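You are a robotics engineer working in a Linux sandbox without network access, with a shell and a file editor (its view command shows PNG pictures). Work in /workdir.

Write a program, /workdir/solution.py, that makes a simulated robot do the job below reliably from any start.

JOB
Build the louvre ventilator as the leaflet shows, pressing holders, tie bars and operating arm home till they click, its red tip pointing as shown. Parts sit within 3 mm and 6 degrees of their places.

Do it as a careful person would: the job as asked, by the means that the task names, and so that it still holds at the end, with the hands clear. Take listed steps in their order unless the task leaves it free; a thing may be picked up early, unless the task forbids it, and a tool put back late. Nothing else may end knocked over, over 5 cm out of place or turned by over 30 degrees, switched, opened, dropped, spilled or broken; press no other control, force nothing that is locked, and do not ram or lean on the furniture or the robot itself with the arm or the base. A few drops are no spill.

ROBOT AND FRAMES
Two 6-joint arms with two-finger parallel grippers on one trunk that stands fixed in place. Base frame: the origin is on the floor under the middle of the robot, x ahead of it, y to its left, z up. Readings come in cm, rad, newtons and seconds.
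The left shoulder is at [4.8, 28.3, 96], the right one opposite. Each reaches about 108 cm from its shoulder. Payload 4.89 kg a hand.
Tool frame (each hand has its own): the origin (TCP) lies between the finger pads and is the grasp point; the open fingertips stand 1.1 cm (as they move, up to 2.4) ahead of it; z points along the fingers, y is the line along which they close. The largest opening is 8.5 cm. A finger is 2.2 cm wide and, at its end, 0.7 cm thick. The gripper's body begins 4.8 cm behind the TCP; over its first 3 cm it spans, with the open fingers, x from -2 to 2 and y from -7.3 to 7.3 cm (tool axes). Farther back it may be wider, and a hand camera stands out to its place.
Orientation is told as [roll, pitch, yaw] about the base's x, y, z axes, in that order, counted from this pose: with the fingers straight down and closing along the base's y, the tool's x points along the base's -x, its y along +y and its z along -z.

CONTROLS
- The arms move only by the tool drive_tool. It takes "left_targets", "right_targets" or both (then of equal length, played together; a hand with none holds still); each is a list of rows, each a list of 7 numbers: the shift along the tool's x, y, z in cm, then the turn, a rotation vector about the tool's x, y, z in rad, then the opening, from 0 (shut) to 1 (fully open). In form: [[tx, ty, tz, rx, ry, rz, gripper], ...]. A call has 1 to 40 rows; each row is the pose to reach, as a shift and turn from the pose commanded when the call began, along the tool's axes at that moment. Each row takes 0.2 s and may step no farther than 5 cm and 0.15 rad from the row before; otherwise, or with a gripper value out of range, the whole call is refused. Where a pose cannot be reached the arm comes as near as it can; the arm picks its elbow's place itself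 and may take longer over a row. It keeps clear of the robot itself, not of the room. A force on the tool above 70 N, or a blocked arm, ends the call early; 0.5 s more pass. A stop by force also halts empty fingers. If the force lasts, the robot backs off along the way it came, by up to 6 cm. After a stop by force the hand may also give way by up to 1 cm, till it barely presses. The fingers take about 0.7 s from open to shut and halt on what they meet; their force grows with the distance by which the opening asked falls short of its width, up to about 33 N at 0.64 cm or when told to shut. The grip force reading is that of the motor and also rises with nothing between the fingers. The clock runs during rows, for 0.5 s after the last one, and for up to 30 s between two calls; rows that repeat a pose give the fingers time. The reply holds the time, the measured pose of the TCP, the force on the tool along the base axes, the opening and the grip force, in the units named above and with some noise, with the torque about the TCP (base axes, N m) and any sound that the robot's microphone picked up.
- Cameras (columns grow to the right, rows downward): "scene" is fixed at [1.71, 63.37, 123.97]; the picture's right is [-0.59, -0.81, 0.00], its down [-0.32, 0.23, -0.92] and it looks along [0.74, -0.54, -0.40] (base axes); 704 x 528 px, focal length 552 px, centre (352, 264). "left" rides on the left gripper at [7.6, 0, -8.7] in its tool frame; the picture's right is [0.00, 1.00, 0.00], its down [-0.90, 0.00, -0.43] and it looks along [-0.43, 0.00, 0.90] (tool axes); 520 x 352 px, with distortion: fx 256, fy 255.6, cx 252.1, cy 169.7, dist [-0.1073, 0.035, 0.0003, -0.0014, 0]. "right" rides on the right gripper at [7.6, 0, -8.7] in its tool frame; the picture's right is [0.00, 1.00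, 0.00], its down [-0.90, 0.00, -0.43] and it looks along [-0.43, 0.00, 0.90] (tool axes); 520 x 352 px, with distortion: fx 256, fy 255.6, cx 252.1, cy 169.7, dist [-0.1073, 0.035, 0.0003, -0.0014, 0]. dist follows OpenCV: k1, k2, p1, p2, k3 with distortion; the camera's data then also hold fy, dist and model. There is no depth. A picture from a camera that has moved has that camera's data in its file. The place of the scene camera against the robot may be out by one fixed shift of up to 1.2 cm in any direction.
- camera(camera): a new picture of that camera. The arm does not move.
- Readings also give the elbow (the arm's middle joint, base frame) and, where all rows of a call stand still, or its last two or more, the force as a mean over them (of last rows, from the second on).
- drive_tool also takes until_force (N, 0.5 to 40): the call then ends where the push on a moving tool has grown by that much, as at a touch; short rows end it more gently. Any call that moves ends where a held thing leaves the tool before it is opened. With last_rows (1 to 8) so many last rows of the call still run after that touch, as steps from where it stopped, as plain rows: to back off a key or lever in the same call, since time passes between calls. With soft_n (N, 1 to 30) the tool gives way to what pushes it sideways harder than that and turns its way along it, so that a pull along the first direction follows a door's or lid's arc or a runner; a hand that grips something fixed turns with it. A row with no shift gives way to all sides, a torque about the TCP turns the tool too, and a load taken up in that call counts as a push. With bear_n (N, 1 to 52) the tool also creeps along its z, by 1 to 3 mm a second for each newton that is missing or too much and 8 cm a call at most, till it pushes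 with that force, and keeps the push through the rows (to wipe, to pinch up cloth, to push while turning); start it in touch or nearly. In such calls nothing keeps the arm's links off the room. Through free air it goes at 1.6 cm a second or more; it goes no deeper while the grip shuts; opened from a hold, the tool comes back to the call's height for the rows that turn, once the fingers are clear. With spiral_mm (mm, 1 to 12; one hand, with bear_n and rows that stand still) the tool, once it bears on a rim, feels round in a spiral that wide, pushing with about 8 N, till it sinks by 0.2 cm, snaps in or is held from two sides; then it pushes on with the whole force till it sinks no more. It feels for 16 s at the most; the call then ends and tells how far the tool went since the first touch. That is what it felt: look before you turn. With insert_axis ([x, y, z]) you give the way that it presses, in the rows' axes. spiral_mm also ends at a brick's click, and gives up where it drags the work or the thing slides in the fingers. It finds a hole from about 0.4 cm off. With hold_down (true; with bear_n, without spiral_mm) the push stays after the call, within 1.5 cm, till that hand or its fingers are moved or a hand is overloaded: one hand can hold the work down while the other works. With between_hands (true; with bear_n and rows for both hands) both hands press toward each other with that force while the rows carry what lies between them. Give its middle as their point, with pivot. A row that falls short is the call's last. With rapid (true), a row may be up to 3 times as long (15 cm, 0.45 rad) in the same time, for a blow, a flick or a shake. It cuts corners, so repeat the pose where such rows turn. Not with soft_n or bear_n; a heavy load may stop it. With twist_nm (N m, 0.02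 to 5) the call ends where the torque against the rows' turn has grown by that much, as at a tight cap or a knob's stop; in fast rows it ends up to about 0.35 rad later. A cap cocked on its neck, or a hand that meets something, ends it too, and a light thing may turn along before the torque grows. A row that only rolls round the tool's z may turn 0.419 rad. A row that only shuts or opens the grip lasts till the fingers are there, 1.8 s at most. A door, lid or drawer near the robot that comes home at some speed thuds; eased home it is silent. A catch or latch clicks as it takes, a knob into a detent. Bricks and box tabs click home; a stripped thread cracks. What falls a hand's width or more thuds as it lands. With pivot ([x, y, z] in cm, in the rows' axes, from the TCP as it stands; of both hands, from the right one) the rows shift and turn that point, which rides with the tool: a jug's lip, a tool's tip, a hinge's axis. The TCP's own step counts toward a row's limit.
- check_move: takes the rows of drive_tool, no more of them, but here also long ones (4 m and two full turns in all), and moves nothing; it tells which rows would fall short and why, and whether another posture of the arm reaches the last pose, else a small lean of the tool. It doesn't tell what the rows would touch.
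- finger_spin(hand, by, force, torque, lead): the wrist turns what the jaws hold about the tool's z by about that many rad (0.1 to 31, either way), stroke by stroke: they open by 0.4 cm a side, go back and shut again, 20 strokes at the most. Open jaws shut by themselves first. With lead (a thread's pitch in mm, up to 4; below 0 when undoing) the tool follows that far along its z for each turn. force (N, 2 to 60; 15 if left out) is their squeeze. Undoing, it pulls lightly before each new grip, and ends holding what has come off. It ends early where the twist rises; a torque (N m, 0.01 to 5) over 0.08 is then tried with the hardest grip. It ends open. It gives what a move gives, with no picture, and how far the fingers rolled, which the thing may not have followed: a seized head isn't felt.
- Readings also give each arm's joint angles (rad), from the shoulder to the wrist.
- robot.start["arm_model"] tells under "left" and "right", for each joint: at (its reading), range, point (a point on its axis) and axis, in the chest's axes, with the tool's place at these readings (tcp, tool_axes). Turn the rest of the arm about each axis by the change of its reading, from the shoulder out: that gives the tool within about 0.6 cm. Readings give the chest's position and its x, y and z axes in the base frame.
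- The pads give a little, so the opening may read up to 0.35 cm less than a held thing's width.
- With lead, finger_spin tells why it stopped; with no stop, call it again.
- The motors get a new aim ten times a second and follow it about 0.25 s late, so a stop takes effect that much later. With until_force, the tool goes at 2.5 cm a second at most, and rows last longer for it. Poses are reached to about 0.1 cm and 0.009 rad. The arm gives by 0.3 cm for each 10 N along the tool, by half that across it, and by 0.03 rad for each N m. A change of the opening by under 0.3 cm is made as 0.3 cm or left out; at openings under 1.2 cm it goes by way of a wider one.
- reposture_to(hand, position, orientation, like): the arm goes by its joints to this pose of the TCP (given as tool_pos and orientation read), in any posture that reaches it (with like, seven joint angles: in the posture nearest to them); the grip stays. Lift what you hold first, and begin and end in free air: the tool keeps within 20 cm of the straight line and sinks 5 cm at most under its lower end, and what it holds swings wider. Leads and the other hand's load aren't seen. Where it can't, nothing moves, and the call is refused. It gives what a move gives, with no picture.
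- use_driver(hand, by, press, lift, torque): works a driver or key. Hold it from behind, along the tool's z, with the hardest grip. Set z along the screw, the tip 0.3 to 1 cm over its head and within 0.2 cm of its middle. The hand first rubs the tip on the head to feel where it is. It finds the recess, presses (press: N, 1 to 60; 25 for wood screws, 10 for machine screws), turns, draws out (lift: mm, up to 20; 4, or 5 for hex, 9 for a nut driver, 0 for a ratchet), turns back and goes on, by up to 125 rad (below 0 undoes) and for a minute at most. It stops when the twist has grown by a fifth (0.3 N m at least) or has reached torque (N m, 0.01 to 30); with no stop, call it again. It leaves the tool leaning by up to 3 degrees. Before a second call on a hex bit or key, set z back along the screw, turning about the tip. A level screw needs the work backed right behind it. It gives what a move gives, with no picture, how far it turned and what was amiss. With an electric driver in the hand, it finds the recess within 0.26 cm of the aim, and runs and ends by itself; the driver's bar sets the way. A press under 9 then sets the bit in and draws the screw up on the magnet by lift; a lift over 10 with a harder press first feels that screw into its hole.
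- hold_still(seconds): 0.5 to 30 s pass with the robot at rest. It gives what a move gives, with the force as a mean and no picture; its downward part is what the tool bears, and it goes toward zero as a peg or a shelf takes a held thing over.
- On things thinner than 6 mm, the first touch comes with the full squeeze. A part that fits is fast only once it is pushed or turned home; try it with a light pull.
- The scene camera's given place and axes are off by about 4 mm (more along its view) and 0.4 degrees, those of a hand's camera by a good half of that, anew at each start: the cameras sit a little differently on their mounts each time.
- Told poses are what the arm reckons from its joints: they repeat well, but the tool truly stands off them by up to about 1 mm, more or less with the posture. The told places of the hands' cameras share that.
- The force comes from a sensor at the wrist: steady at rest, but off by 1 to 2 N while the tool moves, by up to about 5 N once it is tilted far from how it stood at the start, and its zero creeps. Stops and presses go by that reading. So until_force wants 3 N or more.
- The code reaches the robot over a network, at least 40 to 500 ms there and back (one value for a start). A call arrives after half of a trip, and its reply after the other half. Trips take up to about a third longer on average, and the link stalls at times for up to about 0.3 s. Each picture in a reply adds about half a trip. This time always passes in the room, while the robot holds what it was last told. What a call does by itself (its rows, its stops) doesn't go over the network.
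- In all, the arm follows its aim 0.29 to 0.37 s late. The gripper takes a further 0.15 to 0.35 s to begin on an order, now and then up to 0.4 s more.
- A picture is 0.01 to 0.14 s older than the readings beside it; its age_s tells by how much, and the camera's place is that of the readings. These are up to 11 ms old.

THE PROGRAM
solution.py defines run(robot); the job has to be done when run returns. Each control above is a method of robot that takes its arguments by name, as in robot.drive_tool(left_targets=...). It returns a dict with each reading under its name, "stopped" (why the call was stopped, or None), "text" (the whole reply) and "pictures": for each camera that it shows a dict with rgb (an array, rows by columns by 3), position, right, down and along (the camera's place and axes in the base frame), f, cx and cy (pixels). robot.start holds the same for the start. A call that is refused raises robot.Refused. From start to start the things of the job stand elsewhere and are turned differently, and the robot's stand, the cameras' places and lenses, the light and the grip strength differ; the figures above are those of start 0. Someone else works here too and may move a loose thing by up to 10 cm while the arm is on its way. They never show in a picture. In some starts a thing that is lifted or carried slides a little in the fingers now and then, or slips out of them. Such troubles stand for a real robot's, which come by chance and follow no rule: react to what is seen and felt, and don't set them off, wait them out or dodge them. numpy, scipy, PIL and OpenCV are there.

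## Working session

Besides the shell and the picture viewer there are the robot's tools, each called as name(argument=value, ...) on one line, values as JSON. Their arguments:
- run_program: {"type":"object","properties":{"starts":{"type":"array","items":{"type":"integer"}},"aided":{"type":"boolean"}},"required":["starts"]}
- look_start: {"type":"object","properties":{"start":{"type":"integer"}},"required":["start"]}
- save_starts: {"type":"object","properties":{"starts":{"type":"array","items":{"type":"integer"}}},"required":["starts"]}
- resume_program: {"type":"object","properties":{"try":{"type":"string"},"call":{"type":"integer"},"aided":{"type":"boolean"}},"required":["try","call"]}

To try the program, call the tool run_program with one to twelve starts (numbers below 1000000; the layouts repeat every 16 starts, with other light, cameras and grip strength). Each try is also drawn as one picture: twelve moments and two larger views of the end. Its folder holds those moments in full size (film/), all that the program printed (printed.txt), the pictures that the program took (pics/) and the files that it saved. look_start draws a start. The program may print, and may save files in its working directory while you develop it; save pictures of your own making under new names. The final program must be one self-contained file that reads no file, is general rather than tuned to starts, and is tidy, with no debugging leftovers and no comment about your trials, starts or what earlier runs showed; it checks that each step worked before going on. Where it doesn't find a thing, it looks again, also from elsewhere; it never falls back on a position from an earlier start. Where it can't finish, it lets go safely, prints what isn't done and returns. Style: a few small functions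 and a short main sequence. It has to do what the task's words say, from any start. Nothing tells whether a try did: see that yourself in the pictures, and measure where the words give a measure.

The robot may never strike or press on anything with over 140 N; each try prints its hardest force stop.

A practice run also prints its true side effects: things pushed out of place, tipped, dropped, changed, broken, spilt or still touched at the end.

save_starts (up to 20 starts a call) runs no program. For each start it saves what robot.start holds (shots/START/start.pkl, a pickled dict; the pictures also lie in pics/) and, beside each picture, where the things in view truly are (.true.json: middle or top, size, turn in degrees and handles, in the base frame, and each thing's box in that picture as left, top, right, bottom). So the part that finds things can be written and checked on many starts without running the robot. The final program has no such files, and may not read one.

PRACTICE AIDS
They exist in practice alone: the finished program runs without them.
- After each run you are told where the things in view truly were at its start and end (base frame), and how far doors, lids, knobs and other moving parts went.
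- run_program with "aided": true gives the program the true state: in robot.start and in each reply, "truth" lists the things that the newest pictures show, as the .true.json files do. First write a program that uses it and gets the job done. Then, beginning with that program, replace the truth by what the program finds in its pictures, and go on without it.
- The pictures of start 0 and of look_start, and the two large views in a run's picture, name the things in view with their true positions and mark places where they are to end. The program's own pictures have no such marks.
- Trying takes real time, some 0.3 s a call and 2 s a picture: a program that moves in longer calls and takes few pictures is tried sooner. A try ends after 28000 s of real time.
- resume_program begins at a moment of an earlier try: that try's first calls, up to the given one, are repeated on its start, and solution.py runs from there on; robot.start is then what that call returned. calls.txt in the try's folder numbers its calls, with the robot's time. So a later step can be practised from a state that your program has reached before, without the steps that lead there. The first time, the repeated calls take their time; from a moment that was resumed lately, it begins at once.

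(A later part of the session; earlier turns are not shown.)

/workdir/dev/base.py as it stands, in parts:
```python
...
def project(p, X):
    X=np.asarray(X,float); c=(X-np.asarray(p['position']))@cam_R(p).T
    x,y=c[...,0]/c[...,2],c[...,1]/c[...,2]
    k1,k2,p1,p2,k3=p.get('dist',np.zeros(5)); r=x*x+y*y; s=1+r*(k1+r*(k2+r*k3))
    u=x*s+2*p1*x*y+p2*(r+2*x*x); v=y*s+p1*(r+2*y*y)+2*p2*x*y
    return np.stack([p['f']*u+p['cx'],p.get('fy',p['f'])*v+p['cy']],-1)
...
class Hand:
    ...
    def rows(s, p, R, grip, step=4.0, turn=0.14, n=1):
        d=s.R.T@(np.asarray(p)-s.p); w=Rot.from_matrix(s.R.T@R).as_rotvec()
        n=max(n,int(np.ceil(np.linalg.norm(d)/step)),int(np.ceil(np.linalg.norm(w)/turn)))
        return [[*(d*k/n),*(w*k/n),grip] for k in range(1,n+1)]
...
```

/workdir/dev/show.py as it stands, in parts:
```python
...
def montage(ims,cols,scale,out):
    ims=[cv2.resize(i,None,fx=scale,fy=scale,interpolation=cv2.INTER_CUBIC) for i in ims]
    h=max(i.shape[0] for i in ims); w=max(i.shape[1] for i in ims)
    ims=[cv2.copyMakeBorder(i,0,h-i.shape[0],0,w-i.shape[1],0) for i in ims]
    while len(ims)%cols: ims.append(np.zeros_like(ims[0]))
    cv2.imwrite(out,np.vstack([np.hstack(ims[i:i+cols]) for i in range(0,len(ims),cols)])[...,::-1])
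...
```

View /workdir/view/a.png

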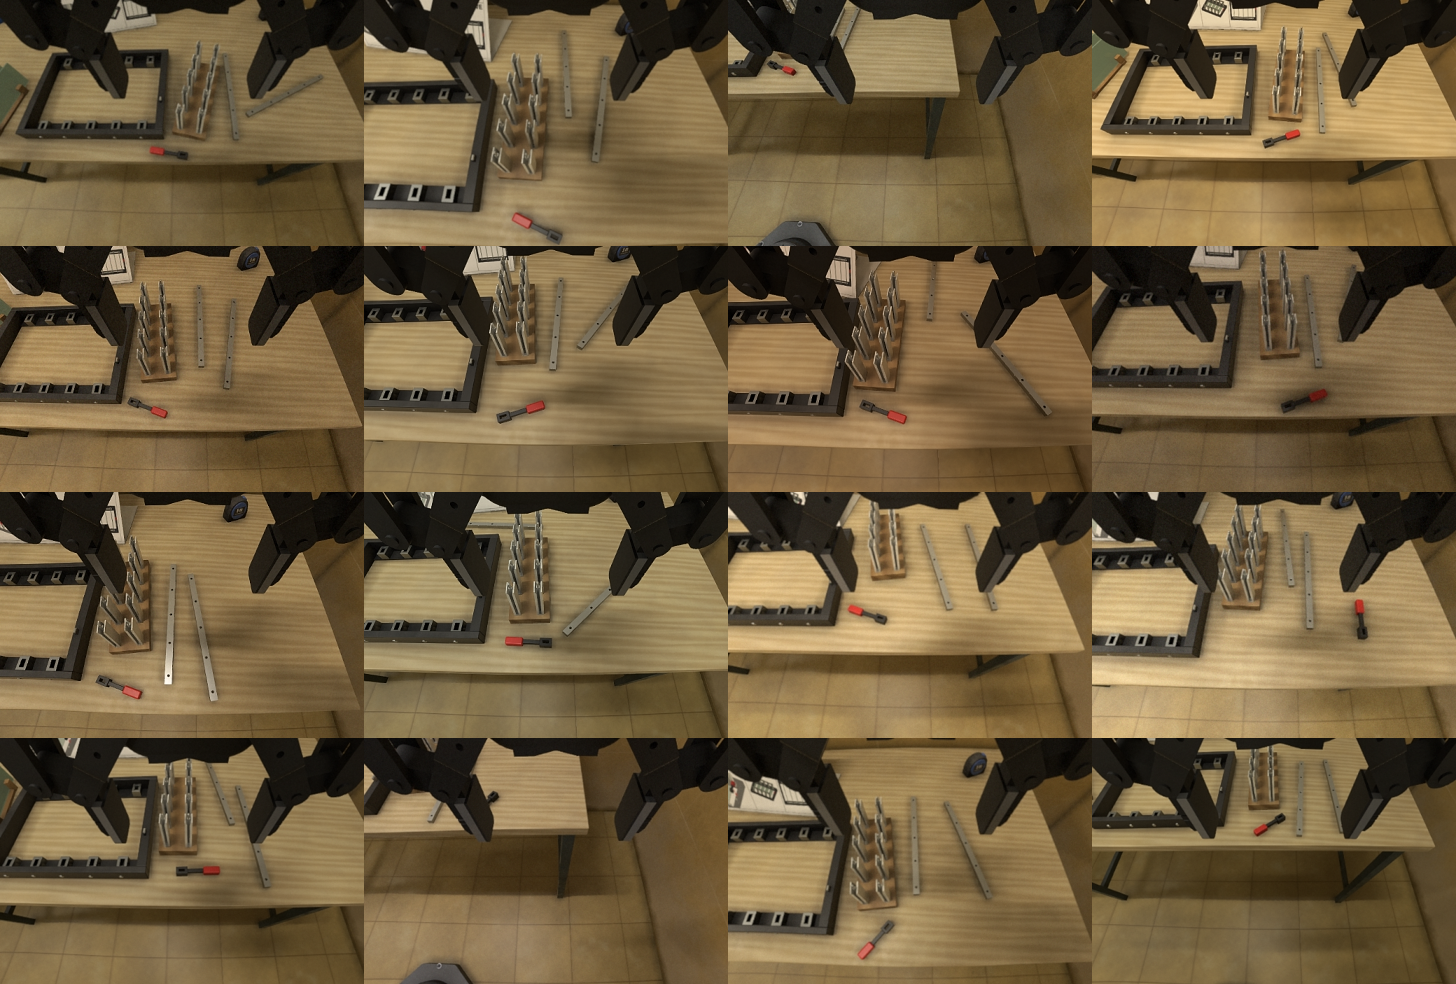

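run_program(starts=[1,3,6,7,13,15], aided=true)

```text
start 1: the program ran to its end; ended at 75 s after 44 calls; force stops 0; side effects: none; picture: runs/012_start1/film.png
truly, at the start (base frame, cm): frosted slat middle [75.6, 48.1, 78.6], turned -80.0 degrees; frosted slat middle [76.3, 44.2, 78.6], turned -80.0 degrees; frosted slat middle [77.1, 40.2, 78.6], turned -80.0 degrees; frosted slat middle [77.8, 36.3, 78.6], turned -80.0 degrees; frosted slat middle [78.5, 32.4, 78.6], turned -80.0 degrees; blade holder middle [70.9, -19.2, 80.0], turned -93.0 degrees; blade holder middle [70.7, -23.8, 80.0], turned -93.0 degrees; blade holder middle [75.9, -19.4, 80.0], turned -93.0 degrees; blade holder middle [75.7, -24.0, 80.0], turned -93.0 degrees; blade holder middle [80.9, -19.7, 80.0], turned -93.0 degrees; blade holder middle [80.7, -24.3, 80.0], turned -93.0 degrees; blade holder middle [85.9, -19.9, 80.0], turned -93.0 degrees; blade holder middle [85.7, -24.5, 80.0], turned -93.0 degrees; blade holder middle [90.9, -20.2, 80.0], turned -93.0 degrees; blade holder middle [90.7, -24.8, 80.0], turned -93.0 degrees; tie bar middle [97.5, -31.3, 74.5], turned 0.0 degrees
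truly, at the end (base frame, cm): frosted slat middle [75.6, 48.1, 78.6], turned -80.0 degrees; frosted slat middle [76.3, 44.2, 78.6], turned -80.0 degrees; frosted slat middle [77.1, 40.2, 78.6], turned -80.0 degrees; frosted slat middle [77.8, 36.3, 78.6], turned -80.0 degrees; frosted slat middle [78.5, 32.4, 78.6], turned -80.0 degrees; blade holder middle [70.9, -19.2, 80.0], turned -93.0 degrees; blade holder middle [70.7, -23.8, 80.0], turned -93.0 degrees; blade holder middle [75.9, -19.4, 80.0], turned -93.0 degrees; blade holder middle [75.7, -24.0, 80.0], turned -93.0 degrees; blade holder middle [80.9, -19.7, 80.0], turned -93.0 degrees; blade holder middle [80.7, -24.3, 80.0], turned -93.0 degrees; blade holder middle [85.9, -19.9, 80.0], turned -93.0 degrees; blade holder middle [85.7, -24.5, 80.0], turned -93.0 degrees; blade holder middle [90.9, -20.2, 80.0], turned -93.0 degrees; blade holder middle [90.7, -24.8, 80.0], turned -93.0 degrees; tie bar middle [97.5, -31.3, 74.5], turned 0.0 degrees
layout 1

start 3: the program ran to its end; ended at 78 s after 44 calls; force stops 0; side effects: none; picture: runs/012_start3/film.png
truly, at the start (base frame, cm): frosted slat middle [91.4, 39.3, 78.6], turned -105.0 degrees; frosted slat middle [90.3, 35.4, 78.6], turned -105.0 degrees; frosted slat middle [89.3, 31.6, 78.6], turned -105.0 degrees; frosted slat middle [88.2, 27.7, 78.6], turned -105.0 degrees; frosted slat middle [87.2, 23.9, 78.6], turned -105.0 degrees; blade holder middle [73.9, -30.2, 80.0], turned -95.0 degrees; blade holder middle [73.5, -34.8, 80.0], turned -95.0 degrees; blade holder middle [78.9, -30.7, 80.0], turned -95.0 degrees; blade holder middle [78.5, -35.3, 80.0], turned -95.0 degrees; blade holder middle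 [83.9, -31.2, 80.0], turned -95.0 degrees; blade holder middle [83.5, -35.8, 80.0], turned -95.0 degrees; blade holder middle [88.9, -31.6, 80.0], turned -95.0 degrees; blade holder middle [88.4, -36.2, 80.0], turned -95.0 degrees; blade holder middle [93.8, -32.1, 80.0], turned -95.0 degrees; blade holder middle [93.4, -36.7, 80.0], turned -95.0 degrees; tie bar middle [83.2, -42.5, 74.5], turned -4.0 degrees
truly, at the end (base frame, cm): frosted slat middle [91.4, 39.3, 78.6], turned -105.0 degrees; frosted slat middle [90.3, 35.4, 78.6], turned -105.0 degrees; frosted slat middle [89.3, 31.6, 78.6], turned -105.0 degrees; frosted slat middle [88.2, 27.7, 78.6], turned -105.0 degrees; frosted slat middle [87.2, 23.9, 78.6], turned -105.0 degrees; blade holder middle [73.9, -30.2, 80.0], turned -95.0 degrees; blade holder middle [73.5, -34.8, 80.0], turned -95.0 degrees; blade holder middle [78.9, -30.7, 80.0], turned -95.0 degrees; blade holder middle [78.5, -35.3, 80.0], turned -95.0 degrees; blade holder middle [83.9, -31.2, 80.0], turned -95.0 degrees; blade holder middle [83.5, -35.8, 80.0], turned -95.0 degrees; blade holder middle [88.9, -31.6, 80.0], turned -95.0 degrees; blade holder middle [88.4, -36.2, 80.0], turned -95.0 degrees; blade holder middle [93.8, -32.1, 80.0], turned -95.0 degrees; blade holder middle [93.4, -36.7, 80.0], turned -95.0 degrees; tie bar middle [83.2, -42.5, 74.5], turned -4.0 degrees
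left [77.33635122 -6.9        93.14782754] None True
layout 3

start 6: the program ran to its end; ended at 73 s after 44 calls; force stops 0; side effects: none; picture: runs/012_start6/film.png
truly, at the start (base frame, cm): frosted slat middle [84.0, 54.7, 78.6], turned -85.0 degrees; frosted slat middle [84.4, 50.7, 78.6], turned -85.0 degrees; frosted slat middle [84.7, 46.7, 78.6], turned -85.0 degrees; frosted slat middle [85.0, 42.7, 78.6], turned -85.0 degrees; frosted slat middle [85.3, 38.8, 78.6], turned -85.0 degrees; blade holder middle [75.4, -7.7, 80.0], turned -94.0 degrees; blade holder middle [75.1, -12.2, 80.0], turned -94.0 degrees; blade holder middle [80.4, -8.0, 80.0], turned -94.0 degrees; blade holder middle [80.1, -12.6, 80.0], turned -94.0 degrees; blade holder middle [85.4, -8.3, 80.0], turned -94.0 degrees; blade holder middle [85.1, -12.9, 80.0], turned -94.0 degrees; blade holder middle [90.4, -8.6, 80.0], turned -94.0 degrees; blade holder middle [90.1, -13.2, 80.0], turned -94.0 degrees; blade holder middle [95.4, -9.0, 80.0], turned -94.0 degrees; blade holder middle [95.1, -13.6, 80.0], turned -94.0 degrees; tie bar middle [106.6, -23.2, 74.5], turned -6.0 degrees
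truly, at the end (base frame, cm): frosted slat middle [84.0, 54.7, 78.6], turned -85.0 degrees; frosted slat middle [84.4, 50.7, 78.6], turned -85.0 degrees; frosted slat middle [84.7, 46.7, 78.6], turned -85.0 degrees; frosted slat middle [85.0, 42.7, 78.6], turned -85.0 degrees; frosted slat middle [85.3, 38.8, 78.6], turned -85.0 degrees; blade holder middle [75.4, -7.7, 80.0], turned -94.0 degrees; blade holder middle [75.1, -12.2, 80.0], turned -94.0 degrees; blade holder middle [80.4, -8.0, 80.0], turned -94.0 degrees; blade holder middle [80.1, -12.6, 80.0], turned -94.0 degrees; blade holder middle [85.4, -8.3, 80.0], turned -94.0 degrees; blade holder middle [85.1, -12.9, 80.0], turned -94.0 degrees; blade holder middle [90.4, -8.6, 80.0], turned -94.0 degrees; blade holder middle [90.1, -13.2, 80.0], turned -94.0 degrees; blade holder middle [95.4, -9.0, 80.0], turned -94.0 degrees; blade holder middle [95.1, -13.6, 80.0], turned -94.0 degrees; tie bar middle [106.6, -23.2, 74.5], turned -6.0 degrees
right [72.2562 17.7    97.985 ] None True
right [76.93635122 17.7        93.14782754] None True
right [74.68402936 21.85652151 92.57      ] None True
layout 6

start 7: the program ran to its end; ended at 82 s after 44 calls; force stops 0; side effects: none; picture: runs/012_start7/film.png
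truly, at the start (base frame, cm): frosted slat middle [80.2, 41.6, 78.6], turned -86.0 degrees; frosted slat middle [80.5, 37.6, 78.6], turned -86.0 degrees; frosted slat middle [80.8, 33.6, 78.6], turned -86.0 degrees; frosted slat middle [81.0, 29.6, 78.6], turned -86.0 degrees; frosted slat middle [81.3, 25.6, 78.6], turned -86.0 degrees; blade holder middle [76.4, -26.4, 80.0], turned -86.0 degrees; blade holder middle [76.7, -31.0, 80.0], turned -86.0 degrees; blade holder middle [81.4, -26.1, 80.0], turned -86.0 degrees; blade holder middle [81.7, -30.6, 80.0], turned -86.0 degrees; blade holder middle [86.3, -25.7, 80.0], turned -86.0 degrees; blade holder middle [86.7, -30.3, 80.0], turned -86.0 degrees; blade holder middle [91.3, -25.3, 80.0], turned -86.0 degrees; blade holder middle [91.7, -29.9, 80.0], turned -86.0 degrees; blade holder middle [96.3, -24.9, 80.0], turned -86.0 degrees; blade holder middle [96.7, -29.5, 80.0], turned -86.0 degrees; tie bar middle [87.2, -36.9, 74.5], turned 0.0 degrees
truly, at the end (base frame, cm): frosted slat middle [80.2, 41.6, 78.6], turned -86.0 degrees; frosted slat middle [80.5, 37.6, 78.6], turned -86.0 degrees; frosted slat middle [80.8, 33.6, 78.6], turned -86.0 degrees; frosted slat middle [81.0, 29.6, 78.6], turned -86.0 degrees; frosted slat middle [81.3, 25.6, 78.6], turned -86.0 degrees; blade holder middle [76.4, -26.4, 80.0], turned -86.0 degrees; blade holder middle [76.7, -31.0, 80.0], turned -86.0 degrees; blade holder middle [81.4, -26.1, 80.0], turned -86.0 degrees; blade holder middle [81.7, -30.6, 80.0], turned -86.0 degrees; blade holder middle [86.3, -25.7, 80.0], turned -86.0 degrees; blade holder middle [86.7, -30.3, 80.0], turned -86.0 degrees; blade holder middle [91.3, -25.3, 80.0], turned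 -86.0 degrees; blade holder middle [91.7, -29.9, 80.0], turned -86.0 degrees; blade holder middle [96.3, -24.9, 80.0], turned -86.0 degrees; blade holder middle [96.7, -29.5, 80.0], turned -86.0 degrees; tie bar middle [87.2, -36.9, 74.5], turned 0.0 degrees
layout 7

start 13: the program ran to its end; ended at 68 s after 44 calls; force stops 0; side effects: none; picture: runs/012_start13/film.png
truly, at the start (base frame, cm): frosted slat middle [83.3, 48.6, 78.6], turned -123.0 degrees; frosted slat middle [81.2, 45.3, 78.6], turned -123.0 degrees; frosted slat middle [79.0, 41.9, 78.6], turned -123.0 degrees; frosted slat middle [76.8, 38.5, 78.6], turned -123.0 degrees; frosted slat middle [74.7, 35.1, 78.6], turned -123.0 degrees; blade holder middle [72.3, -19.8, 80.0], turned -86.0 degrees; blade holder middle [72.6, -24.4, 80.0], turned -86.0 degrees; blade holder middle [77.2, -19.4, 80.0], turned -86.0 degrees; blade holder middle [77.6, -24.0, 80.0], turned -86.0 degrees; blade holder middle [82.2, -19.1, 80.0], turned -86.0 degrees; blade holder middle [82.6, -23.7, 80.0], turned -86.0 degrees; blade holder middle [87.2, -18.7, 80.0], turned -86.0 degrees; blade holder middle [87.6, -23.3, 80.0], turned -86.0 degrees; blade holder middle [92.2, -18.4, 80.0], turned -86.0 degrees; blade holder middle [92.5, -22.9, 80.0], turned -86.0 degrees; tie bar middle [74.3, -32.2, 74.5], turned -6.0 degrees
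truly, at the end (base frame, cm): frosted slat middle [83.3, 48.6, 78.6], turned -123.0 degrees; frosted slat middle [81.2, 45.3, 78.6], turned -123.0 degrees; frosted slat middle [79.0, 41.9, 78.6], turned -123.0 degrees; frosted slat middle [76.8, 38.5, 78.6], turned -123.0 degrees; frosted slat middle [74.7, 35.1, 78.6], turned -123.0 degrees; blade holder middle [72.3, -19.8, 80.0], turned -86.0 degrees; blade holder middle [72.6, -24.4, 80.0], turned -86.0 degrees; blade holder middle [77.2, -19.4, 80.0], turned -86.0 degrees; blade holder middle [77.6, -24.0, 80.0], turned -86.0 degrees; blade holder middle [82.2, -19.1, 80.0], turned -86.0 degrees; blade holder middle [82.6, -23.7, 80.0], turned -86.0 degrees; blade holder middle [87.2, -18.7, 80.0], turned -86.0 degrees; blade holder middle [87.6, -23.3, 80.0], turned -86.0 degrees; blade holder middle [92.2, -18.4, 80.0], turned -86.0 degrees; blade holder middle [92.5, -22.9, 80.0], turned -86.0 degrees; tie bar middle [74.3, -32.2, 74.5], turned -6.0 degrees
layout 13

start 15: the program ran to its end; ended at 72 s after 44 calls; force stops 0; side effects: none; picture: runs/012_start15/film.png
truly, at the start (base frame, cm): frosted slat middle [82.2, 54.1, 78.6], turned -60.0 degrees; frosted slat middle [84.3, 50.7, 78.6], turned -60.0 degrees; frosted slat middle [86.3, 47.2, 78.6], turned -60.0 degrees; frosted slat middle [88.3, 43.8, 78.6], turned -60.0 degrees; frosted slat middle [90.4, 40.4, 78.6], turned -60.0 degrees; blade holder middle [80.5, -17.0, 80.0], turned -88.0 degrees; blade holder middle [80.6, -21.6, 80.0], turned -88.0 degrees; blade holder middle [85.5, -16.8, 80.0], turned -88.0 degrees; blade holder middle [85.6, -21.4, 80.0], turned -88.0 degrees; blade holder middle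 [90.4, -16.7, 80.0], turned -88.0 degrees; blade holder middle [90.6, -21.3, 80.0], turned -88.0 degrees; blade holder middle [95.4, -16.5, 80.0], turned -88.0 degrees; blade holder middle [95.6, -21.1, 80.0], turned -88.0 degrees; blade holder middle [100.4, -16.4, 80.0], turned -88.0 degrees; blade holder middle [100.6, -21.0, 80.0], turned -88.0 degrees; tie bar middle [84.4, -29.8, 74.5], turned -4.0 degrees
truly, at the end (base frame, cm): frosted slat middle [82.2, 54.1, 78.6], turned -60.0 degrees; frosted slat middle [84.3, 50.7, 78.6], turned -60.0 degrees; frosted slat middle [86.3, 47.2, 78.6], turned -60.0 degrees; frosted slat middle [88.3, 43.8, 78.6], turned -60.0 degrees; frosted slat middle [90.4, 40.4, 78.6], turned -60.0 degrees; blade holder middle [80.5, -17.0, 80.0], turned -88.0 degrees; blade holder middle [80.6, -21.6, 80.0], turned -88.0 degrees; blade holder middle [85.5, -16.8, 80.0], turned -88.0 degrees; blade holder middle [85.6, -21.4, 80.0], turned -88.0 degrees; blade holder middle [90.4, -16.7, 80.0], turned -88.0 degrees; blade holder middle [90.6, -21.3, 80.0], turned -88.0 degrees; blade holder middle [95.4, -16.5, 80.0], turned -88.0 degrees; blade holder middle [95.6, -21.1, 80.0], turned -88.0 degrees; blade holder middle [100.4, -16.4, 80.0], turned -88.0 degrees; blade holder middle [100.6, -21.0, 80.0], turned -88.0 degrees; tie bar middle [84.4, -29.8, 74.5], turned -4.0 degrees
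right [82.23635122  9.9        93.14782754] None True
right [79.98402936 14.05652151 92.57      ] None True
layout 15
```

```bash
cd /workdir/dev; mkdir -p data; cp ../runs/011_start9/survey.pkl data/s9.pkl; for n in 1 3 6 7 13 15; do cp ../runs/012_start$n/survey.pkl data/s$n.pkl; done
cat > chroma.py <<'EOF'
from show import *
ims=[]
for n,k in ((6,'rB'),(7,'rB'),(13,'rB'),(3,'lC')):
    p=pickle.load(open(f'data/s{n}.pkl','rb'))[k]
    L=np.log(cv2.GaussianBlur(p['rgb'].astype(np.float32),(0,0),0.8)+6)
    f=np.stack([L.mean(2),L[...,0]-L[...,1],L[...,1]-L[...,2]],-1)
    t=np.median(f[20:200,100:420].reshape(-1,3),0); print(n,t); f-=t
    g=lambda x:np.dstack([np.clip(128+x,0,255).astype(np.uint8)]*3)[::-1,::-1]
    ims+=[p['rgb'][::-1,::-1],g(f[...,1]*500),g(f[...,2]*400)]
montage(ims,3,0.9,'../view/a.png')
EOF
python3 chroma.py
```

```text
6 [4.774278   0.24010396 0.3996396 ]
7 [4.522078   0.18410039 0.334296  ]
13 [4.918935   0.16176581 0.30249238]
3 [4.9371767  0.16098332 0.30742598]
```

View /workdir/view/a.png

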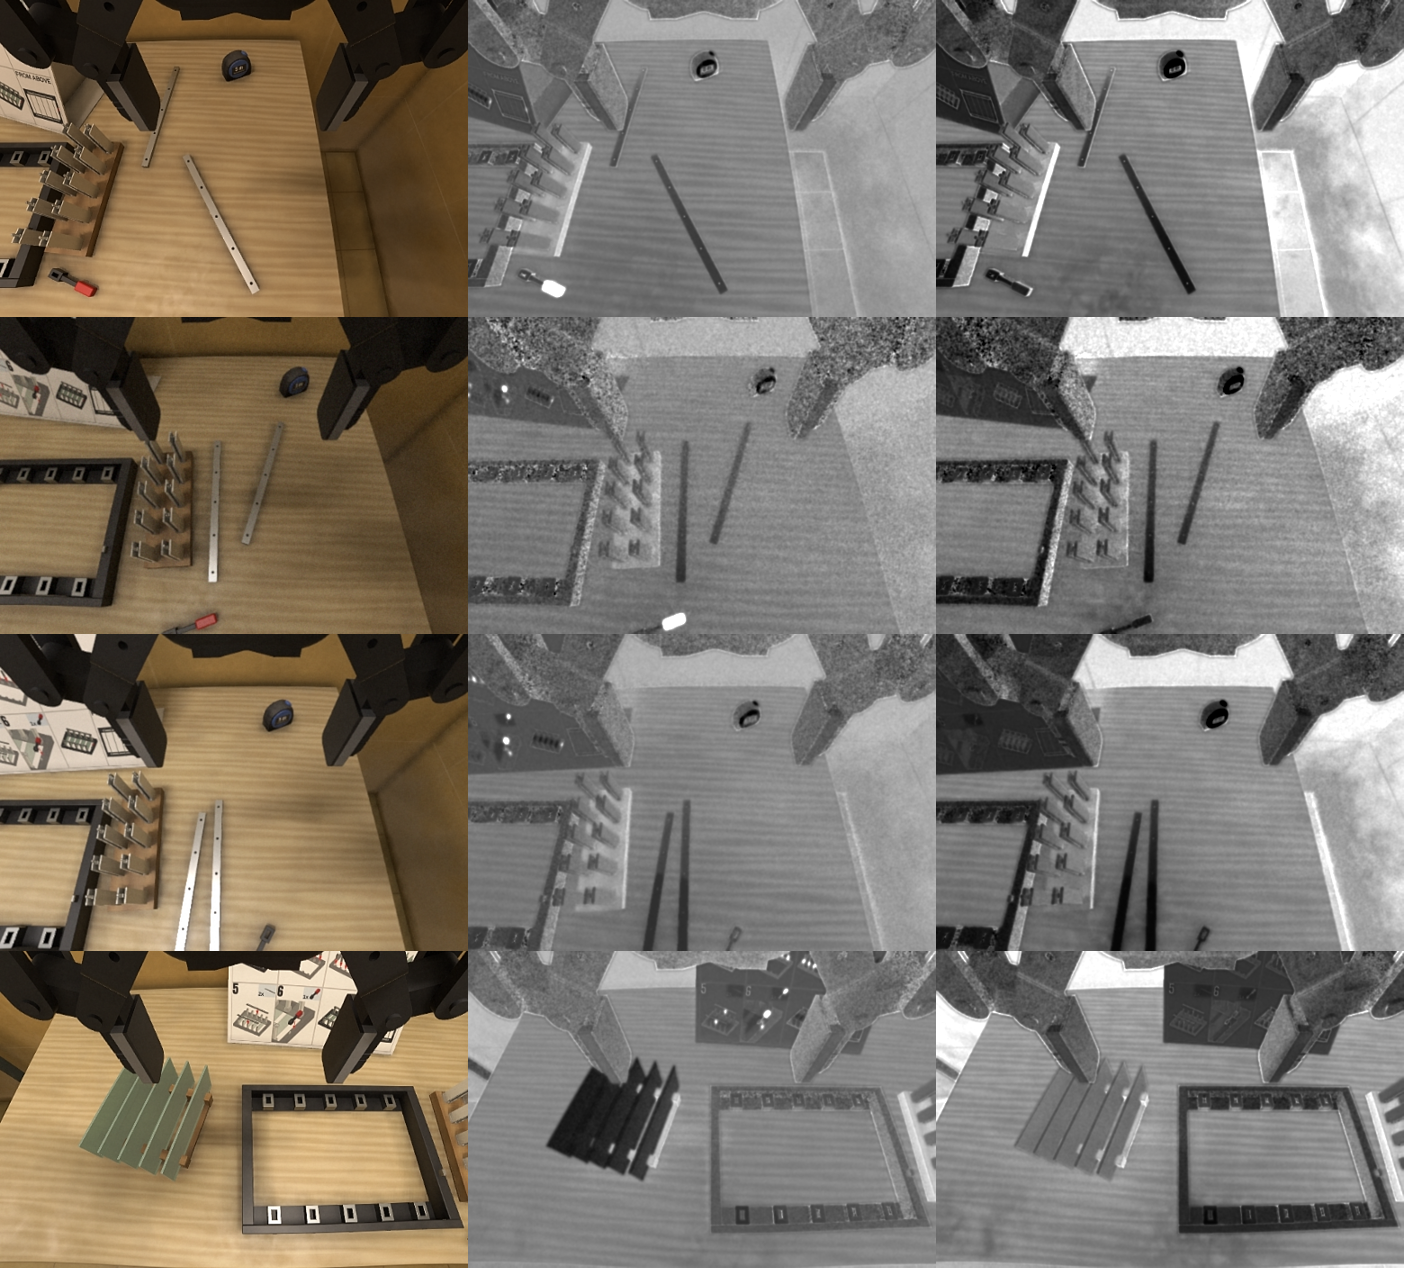

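```bash
mkdir -p /workdir/src && cd /workdir/src && cat > 1_shapes.py <<'EOF'
"""Builds the louvre ventilator: holders, slats, tie bars and operating arm, in the leaflet's order.

Every thing is a known set of boxes. It is found by matching the edges of those boxes to the
pictures of the hand cameras, and it is looked at again just before it is taken or fitted.
Lengths are in cm, angles in rad, forces in N; a pose is a 4 x 4 matrix in the base frame.
"""
import functools
import itertools

import cv2
import numpy as np
from numpy.linalg import inv, norm
from scipy import ndimage, optimize
from scipy.spatial.transform import Rotation

TABLE = 74.0
PITCH = 6.7          # from socket to socket along a row
ROW = 11.3           # from the middle of the frame to a row of sockets
FULL_OPENING = 8.5


# ---------------------------------------------------------------- poses

def pose(position=(0, 0, 0), turn=(0, 0, 0)):
    matrix = np.eye(4)
    matrix[:3, :3] = Rotation.from_rotvec(turn).as_matrix()
    matrix[:3, 3] = position
    return matrix


def shift(x=0.0, y=0.0, z=0.0):
    return pose((x, y, z))


def roll(angle):
    return pose(turn=(angle, 0, 0))


def pitch(angle):
    return pose(turn=(0, angle, 0))


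def yaw(angle):
    return pose(turn=(0, 0, angle))


def carry(matrix, points):
    return np.asarray(points, float) @ matrix[:3, :3].T + matrix[:3, 3]


def turn_of(matrix):
    return Rotation.from_matrix(matrix[:3, :3]).as_rotvec()


def unit(vectors):
    return vectors / (norm(vectors, axis=-1, keepdims=True) + 1e-12)


# ---------------------------------------------------------------- shapes

def box(half_x, half_y, bottom, top, x=0.0, y=0.0):
    return [(x - half_x, y - half_y, bottom), (x + half_x, y + half_y, top)]


def tube(outer, inner, bottom, top, x=0.0, y=0.0):
    """Four walls round an upright rectangular hole; outer and inner are half sizes."""
    thick, middle = np.subtract(outer, inner) / 2, np.add(outer, inner) / 2
    return [wall for side in (1, -1) for wall in (
        box(thick[0], outer[1], bottom, top, x + side * middle[0], y),
        box(inner[0], thick[1], bottom, top, x, y + side * middle[1]))]


class Shape:
    """A solid made of boxes, with points along its edges and on the faces that show its paint."""

    def __init__(self, name, boxes, paints=(), holes=()):
        self.name, self.paints = name, paints
        self.low, self.high = np.array(boxes, float).transpose(1, 0, 2)
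        edges = [edge for corners in zip(self.low, self.high) for edge in self.box_edges(*corners)]
        points, tangents = (np.vstack(column) for column in zip(*edges))
        corner = self.is_corner(points, tangents)
        rims = [self.hole_edge(*hole) for hole in holes]
        self.points = np.vstack([points[corner]] + [rim[0] for rim in rims])
        self.tangents = np.vstack([tangents[corner]] + [rim[1] for rim in rims])

    @staticmethod
    def box_edges(low, high):
        for axis, *ends in itertools.product(range(3), (low, high), (low, high)):
            length = high[axis] - low[axis]
            count = int(3.5 * np.sqrt(length)) + 1
            points = np.empty((count, 3))
            points[:, axis] = low[axis] + length * (np.arange(count) + 0.8) / (count + 0.6)
            for other, end in zip(((axis + 1) % 3, (axis + 2) % 3), ends):
                points[:, other] = end[other]
            yield points, np.tile(np.eye(3)[axis], (count, 1))

    @staticmethod
    def hole_edge(middle, radius):
        angles = np.linspace(0, 2 * np.pi, 12, endpoint=False)
        outward = np.c_[np.cos(angles), np.sin(angles), 0 * angles]
        return middle + radius * outward, np.cross((0, 0, 1), outward)

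    def is_corner(self, points, tangents):
        """Tells true edges from seams: one or three of the four quarters round them are solid."""
        first, second = np.roll(tangents, 1, 1), np.roll(tangents, 2, 1)
        solid = sum(self.distances(points + 0.01 * (a * first + b * second)) == 0
                    for a, b in itertools.product((1, -1), repeat=2))
        return solid % 2 == 1

    def distances(self, points):
        beyond = np.maximum(self.low - points[:, None], points[:, None] - self.high)
        return norm(np.maximum(beyond, 0), axis=2).min(1)


SOCKETS = [(row * ROW, k * PITCH) for row in (1, -1) for k in (2, 1, 0, -1, -2)]
TAB = (-5.0, -18.0)

FRAME = Shape('frame', [
    *tube((14.27, 18.97), (12.92, 17.03), 0, 3.55),
    *(box(1.61, 17.03, 0, 0.3, x=side * 11.31) for side in (1, -1)),
    *(wall for place in SOCKETS for wall in tube((1.49, 1.11), (0.84, 0.48), 0.3, 2.2, *place)),
    box(0.6, 0.25, 3.55, 4.8, *TAB)], paints=[('dark', 0), ('dark', 1), ('dark', 2), ('dark', 3)])
HOLDER = Shape('holder', [
    box(0.8, 0.45, 0, 1.6), box(1.1, 0.69, 1.6, 2.0), box(0.2, 0.25, 2.0, 9.9),
    box(1.1, 0.22, 2.0, 9.9, y=0.47), box(1.1, 0.22, 2.0, 9.9, y=-0.47), box(0.17, 0.17, 9.9, 11.0)],
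    paints=[('grey', 3), ('grey', 4)])
SLAT = Shape('slat', [box(11.0, 0.2, 0, 7.6)], paints=[('green', 0)])
BAR = Shape('tie bar', [box(15.0, 0.7, 0, 1.0)], paints=[('grey', 0)],
            holes=[((k * PITCH, 0, z), 0.25) for k in range(-2, 3) for z in (0.0, 1.0)])
LEVER = Shape('operating arm', [
    box(1.6, 0.68, 0, 1.4, x=6.3), box(1.76, 0.36, 0.3, 1.1, x=2.94),
    *tube((1.18, 0.79), (0.68, 0.31), 0, 1.5)], paints=[('red', 0), ('dark', 1), ('dark', 3)])
BLOCK = Shape('block', [box(12.0, 4.2, 0, 2.1)], paints=[('brown', 0)])
RACK = Shape('rack', [box(0.9, 9.45, 0, 2.9, x=side * 7.0) for side in (1, -1)])


def fingertip(opening):
    """How far the fingertips stand ahead of the TCP."""
    return np.sqrt(5.75 ** 2 - (opening / 2 - 0.57) ** 2) - 3.3


@functools.lru_cache(maxsize=None)
def gripper_shape(opening):
    tip, half = fingertip(opening), opening / 2
    fingers = [link for side in (1, -1) for link in (
        box(1.1, 0.37, tip - 3.75, tip, y=side * (half + 0.37)),
        box(0.8, 0.6, tip - 3.75, tip - 1.9, y=side * (half + 0.8)),
        box(1.4, 1.3, tip - 4.6, tip - 3.75, y=side * (half + 1.3)),
        box(1.95, 1.9 + half / 8, tip - 6.6, tip - 4.6, y=side * (half * 0.875 + 1.5)),
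        box(1.95, 2.0 + half / 8, -9.5, tip - 6.6, y=side * (half * 0.125 + 4.3)))]
    return Shape('gripper', [*fingers, box(3.6, 3.9, -19.0, -7.0), box(1.9, 1.9, -12.3, -9.0, x=8.3)])


class Thing:
    """A shape somewhere in the room; it moves with its base (a thing or a hand), if it has one."""

    def __init__(self, shape, where, base=None):
        self.shape = shape
        self.put(where, base)

    def put(self, where, base):
        self.base = base
        self.local = where if base is None else inv(base.pose) @ where

    @property
    def pose(self):
        return self.local if self.base is None else self.base.pose @ self.local

    @property
    def outline(self):
        return carry(self.pose, self.shape.points)

    @property
    def middle(self):
        return carry(self.pose, (self.shape.low.min(0) + self.shape.high.max(0)) / 2)

    def distance(self, points, limit):
        """The least distance from the points to this thing, or the limit if that is less."""
        points = carry(inv(self.pose), points)
        low, high = self.shape.low.min(0) - limit, self.shape.high.max(0) + limit
        points = points[((points > low) & (points < high)).all(1)]
        return min(limit, self.shape.distances(points).min()) if len(points) else limit

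    def gap(self, other, limit):
        return min(self.distance(other.outline, limit), other.distance(self.outline, limit))

    def hides(self, points, eye, margin=-0.01):
        """Which of the points this thing, grown by the margin, hides from the eye."""
        back = inv(self.pose)
        points = carry(back, points)
        sight = (carry(back, eye) - points + 1e-9)[:, None]
        first = (self.shape.low - margin - points[:, None]) / sight
        second = (self.shape.high + margin - points[:, None]) / sight
        enter, leave = np.minimum(first, second).max(2), np.maximum(first, second).min(2)
        return (np.minimum(leave, 1) > np.maximum(enter, 0)).any(1)


EOF
cat > 2_vision.py <<'EOF'
# ---------------------------------------------------------------- vision

FINE = 0.25          # pixels between the samples across an edge
CELL = 0.35          # cm between the places that a search tries
WORK_AREA = (50.0, 122.0, -72.0, 66.0)

# Where each paint begins and is full, in log brightness, red-green and green-blue against the table.
PAINTS = {'dark': (0, -0.45, -0.85), 'grey': (2, -0.03, -0.12), 'green': (1, -0.08, -0.16),
          'brown': (1, 0.02, 0.08), 'red': (1, 0.35, 0.7)}


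class Picture:
    """One picture of a hand camera, with the grippers as they stood when it was taken."""

    def __init__(self, data, arm, grippers):
        self.arm, self.grippers = arm, grippers
        self.rgb = np.asarray(data['rgb'], np.float32)
        self.focal = np.array([data['f'], data.get('fy', data['f'])])
        self.centre = np.array([data['cx'], data['cy']])
        self.lens = np.array(data.get('dist', np.zeros(5)), float)
        axes = np.array([data['right'], data['down'], data['along']], float).T
        self.told = pose(data['position'], Rotation.from_matrix(axes).as_rotvec())
        self.channels = self.rgb @ np.float32([[0.33, 0.8, 0], [0.34, -0.8, 0.8], [0.33, 0, -0.8]])
        grain = np.median(norm(np.diff(self.channels, axis=1), axis=2))
        self.faint = max(2.5, 0.9 * grain)

    @property
    def pose(self):
        return self.told @ self.arm.mount

    def project(self, points, mount=None):
        camera = self.pose if mount is None else self.told @ mount
        seen = carry(inv(camera), points)
        x, y = (np.clip(seen[..., k] / np.maximum(seen[..., 2], 0.5), -1.6, 1.6) for k in (0, 1))
        k1, k2, p1, p2, k3 = self.lens
        square = x * x + y * y
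        radial = 1 + square * (k1 + square * (k2 + square * k3))
        return self.centre + self.focal * np.stack([
            x * radial + 2 * p1 * x * y + p2 * (square + 2 * x * x),
            y * radial + 2 * p2 * x * y + p1 * (square + 2 * y * y)], -1)

    def shows(self, points, things=()):
        """Which of the points lie in the picture, hidden neither by a gripper nor by the things."""
        pixels, eye = self.project(points), self.pose[:3, 3]
        shown = ((pixels > 4) & (pixels < np.array(self.rgb.shape[1::-1]) - 5)).all(1)
        shown &= (points - eye) @ self.pose[:3, 2] > 3
        for thing in (*self.grippers, *things):
            margin = 0.12 if thing in self.grippers else -0.01
            shown[shown] = ~thing.hides(points[shown], eye + 2 * self.pose[:3, 2] * (margin > 0), margin)
        return shown

    def edge_strength(self, pixels, normals, reach):
        """Offsets along each normal, and how clearly an edge peaks at each of them (0 to 1)."""
        offsets = FINE * np.arange(-round(reach / FINE) - 3, round(reach / FINE) + 4)
        lines = pixels[:, None] + offsets[:, None] * normals[:, None]
        along = normals[:, None, ::-1] * (1, -1)
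        values = sum(sample(self.channels, lines + k * along, cv2.INTER_CUBIC) for k in (-1, 0, 1)) / 3
        slope = norm(values[:, 4:] - values[:, :-4], axis=2)
        before, here, after = slope[:, :-2], slope[:, 1:-1], slope[:, 2:]
        peak = (here >= before) & (here > after)
        vertex = 0.5 * (before - after) / np.minimum(before - 2 * here + after, -1e-6)
        return offsets[3:-3] + FINE * vertex * peak, peak * here ** 2 / (here ** 2 + (2 * self.faint) ** 2)

    @functools.cached_property
    def tints(self):
        """Log brightness, red-green and green-blue of each pixel, less those of the table."""
        red, green, blue = np.log(cv2.GaussianBlur(self.rgb, (0, 0), 0.7) + 6).transpose(2, 0, 1)
        tints = np.dstack([(red + green + blue) / 3, red - green, green - blue])
        table = grid((62, 105, -55, 55), 1.5, TABLE).reshape(-1, 3)
        table = table[self.shows(table)]
        on_table = sample(tints, self.project(table)[None])[0] if len(table) > 50 else tints.reshape(-1, 3)
        return tints - np.median(on_table[on_table[:, 0] >= np.median(on_table[:, 0])], axis=0)

    def paint(self, name):
        channel, none, full = PAINTS[name]
        amount = np.clip((self.tints[..., channel] - none) / (full - none), 0, 1)
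        return amount if name in ('dark', 'red') else amount * (1 - self.paint('dark'))


def sample(image, pixels, method=cv2.INTER_LINEAR):
    return cv2.remap(image, pixels.astype(np.float32), None, method, borderMode=cv2.BORDER_REPLICATE)


def grid(area, step, height):
    x, y = np.meshgrid(np.arange(area[0], area[1], step), np.arange(area[2], area[3], step), indexing='ij')
    return np.dstack([x, y, np.full_like(x, height, float)])


class Fit:
    """The pose near a thing's present one at which its edges best match the pictures.

    spread tells how far it may be off along and about its own axes (0: not at all); members
    are the things that move with it, scene those that may hide it. support (0 to 1) tells
    how well the edges match, and count how many points on them are in view.
    """

    def __init__(self, thing, pictures, scene, spread, members=()):
        self.start = thing.pose
        self.free = np.flatnonzero(spread)
        self.spread = np.array(spread, float)[self.free]
        self.values = np.zeros(len(self.free))
        self.views = [view for view in (self.view(picture, [thing, *members], scene) for picture in pictures)
                      if len(view[1]) >= 6]
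        self.count = sum(len(points) for _, points, _ in self.views)
        self.support = 0.0
        if self.count:
            self.pivot = np.vstack([points for _, points, _ in self.views]).mean(0)
            self.sweep()
            for reach in (2.0, 1.3, 1.0):
                self.refine(reach)

    def view(self, picture, things, scene):
        """The edge points that the picture shows and their directions, in the thing's own axes."""
        points = np.vstack([thing.outline for thing in things])
        tangents = np.vstack([thing.shape.tangents @ thing.pose[:3, :3].T for thing in things])
        end_on = np.abs((unit(points - picture.pose[:3, 3]) * tangents).sum(1)) > 0.96
        shown = picture.shows(points, {*things, *scene}) & ~end_on
        return picture, carry(inv(self.start), points[shown]), tangents[shown] @ self.start[:3, :3]

    def pose_at(self, values):
        full = np.zeros(6)
        full[self.free] = values
        return self.start @ pose(self.pivot + full[:3], full[3:]) @ pose(-self.pivot)

    @property
    def pose(self):
        return self.pose_at(self.values) if self.count else self.start

    def across_edges(self):
        """For each picture: the points' pixels, their normals, and their travel per free value."""
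        for picture, points, tangents in self.views:
            pixels = picture.project(carry(self.pose, points))
            along = unit(picture.project(carry(self.pose, points + 0.02 * tangents)) - pixels)
            normals = along[:, ::-1] * (1, -1)
            travel = [((picture.project(carry(self.pose_at(self.values + step), points)) - pixels) * normals).sum(1)
                      for step in 1e-4 * np.eye(len(self.free))]
            yield picture, pixels, normals, np.array(travel).T / 1e-4

    def sweep(self):
        """Tries a whole grid of the three values that can move the edges the farthest."""
        views = list(self.across_edges())
        travel = np.vstack([view[3] for view in views])
        spans = np.percentile(np.abs(travel), 85, axis=0) * self.spread
        swept = np.argsort(-spans)[:3]
        steps = np.clip(np.ceil(spans[swept] / 0.9), 1, 14).astype(int)
        tries = np.array(list(itertools.product(*(np.linspace(-1, 1, 2 * n + 1) for n in steps))))
        reach = min(45, np.ceil(spans[swept].sum()) + 2)
        strength = np.vstack([picture.edge_strength(pixels, normals, reach)[1] for picture, pixels, normals, _ in views])
        some = np.random.default_rng(0).permutation(len(travel))[:600]
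        width = max(1.3, 1.4 * (spans[swept] / steps).max()) / FINE
        hill = (np.arange(-int(width), int(width) + 1) / width) ** 2
        strength = ndimage.grey_dilation(strength[some], structure=-hill[None]).astype(np.float32)
        strength[:, [0, -1]] = strength.mean()
        moves = (tries * self.spread[swept] / FINE).astype(np.float32) @ travel[some][:, swept].T.astype(np.float32)
        columns = np.clip(moves + strength.shape[1] / 2, 0, strength.shape[1] - 1).astype(np.int16)
        scores = strength[np.arange(len(some)), columns].mean(1) - 0.015 * (tries ** 2).sum(1)
        self.values[swept] = tries[scores.argmax()] * self.spread[swept]

    def refine(self, reach):
        """Pairs each point with the clearest edge within reach and solves for the free values."""
        self.matches, rows = [], []
        for (picture, pixels, normals, travel), view in zip(self.across_edges(), self.views):
            offsets, strength = picture.edge_strength(pixels, normals, 1.5 * reach)
            best = np.arange(len(pixels)), (strength * np.exp(-0.5 * (offsets / reach) ** 2)).argmax(1)
            self.matches.append((picture, view[1], pixels + offsets[best][:, None] * normals, normals, strength[best]))
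            rows.append(np.c_[travel, offsets[best], strength[best]])
        travel, offsets, strength = np.split(np.vstack(rows), [-2, -1], axis=1)
        step, prior = np.zeros((len(self.free), 1)), np.diag(4 / self.spread ** 2)
        for _ in range(6):
            weighted = travel * strength / (1 + ((offsets - travel @ step) / (0.4 * reach)) ** 2)
            step = np.linalg.solve(weighted.T @ travel + prior, weighted.T @ offsets - prior @ self.values[:, None])
        self.values = self.values + step[:, 0]
        self.support = float((strength * np.exp(-0.5 * ((offsets - travel @ step) / 0.6) ** 2)).mean())


def calibrate(arm, frame, pictures, scene):
    """Finds how the camera truly sits on the hand from its views of the frame; places the frame."""
    fits = [Fit(frame, [picture], scene, (1.2, 1.2, 0.4, 0.012, 0.012, 0.03)) for picture in pictures]
    matches = [fit.matches[0] for fit in fits if fit.count > 150 and fit.support > 0.3]

    def placed(values):
        return frame.pose @ pose((*values[:2], 0), (0, 0, values[2])), pose(values[3:6], values[6:])

    def misses(values):
        where, mount = placed(values)
        return np.concatenate([((picture.project(carry(where, points), mount) - pixels) * normals).sum(1) * strength
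                               for picture, points, pixels, normals, strength in matches]
                              + [values[3:] / np.repeat((1.0, 0.02), 3)])

    if len(matches) < 3:
        return False
    where, arm.mount = placed(optimize.least_squares(misses, np.zeros(9), loss='cauchy', f_scale=0.4, x_scale='jac').x)
    frame.put(where, None)
    return True


def plan_view(pictures, area, height, layer):
    """A layer of the pictures as seen from straight above at that height, averaged over them."""
    places = grid(area, CELL, height)
    total, weight = 0, 0.3
    for picture in pictures:
        few = places[::4, ::4]
        shown = picture.shows(few.reshape(-1, 3)).reshape(few.shape[:2])
        shown = ndimage.binary_erosion(shown, border_value=1).repeat(4, 0).repeat(4, 1)
        shown = shown[:places.shape[0], :places.shape[1]] * (45 / norm(places - picture.pose[:3, 3], axis=2)) ** 2
        total, weight = total + shown * layer(picture, picture.project(places)), weight + shown
    return total / weight


def edge_layer(picture, pixels):
    """Edges as complex numbers: twice the angle of their normal, and their clearness as size."""
    above = sample(cv2.GaussianBlur(picture.channels, (0, 0), 0.6), pixels)
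    slope = (np.gradient(above, axis=0) + 1j * np.gradient(above, axis=1))
    edges = (slope ** 2).sum(2) / ((np.abs(slope) ** 2).sum(2) + (2.5 * picture.faint) ** 2)
    return ndimage.gaussian_filter(edges, 0.6)


def probes(things, origin):
    """What a search looks for: lists of places about the origin, by height and by edge or paint."""
    found = {}
    for thing in things:
        shape, where = thing.shape, inv(origin) @ thing.pose
        points, tangents = carry(where, shape.points), shape.tangents @ where[:3, :3].T
        level = (np.abs(tangents[:, :2]).max(1) > 0.99) & (points[:, 2] > 0.25)
        level &= ~thing.hides(carry(origin, points - (0, 0, 0.05)), thing.middle - (0, 0, 1e4), 0.0) < 2
        level &= thing.distance(thing.outline[:1], 1) < 2
        for point, tangent in zip(points[level], tangents[level]):
            found.setdefault((round(point[2], 1), int(abs(tangent[0]) > 0.5)), []).append(point[:2])
    return found


EOF
echo
```

```text
(no output)
```

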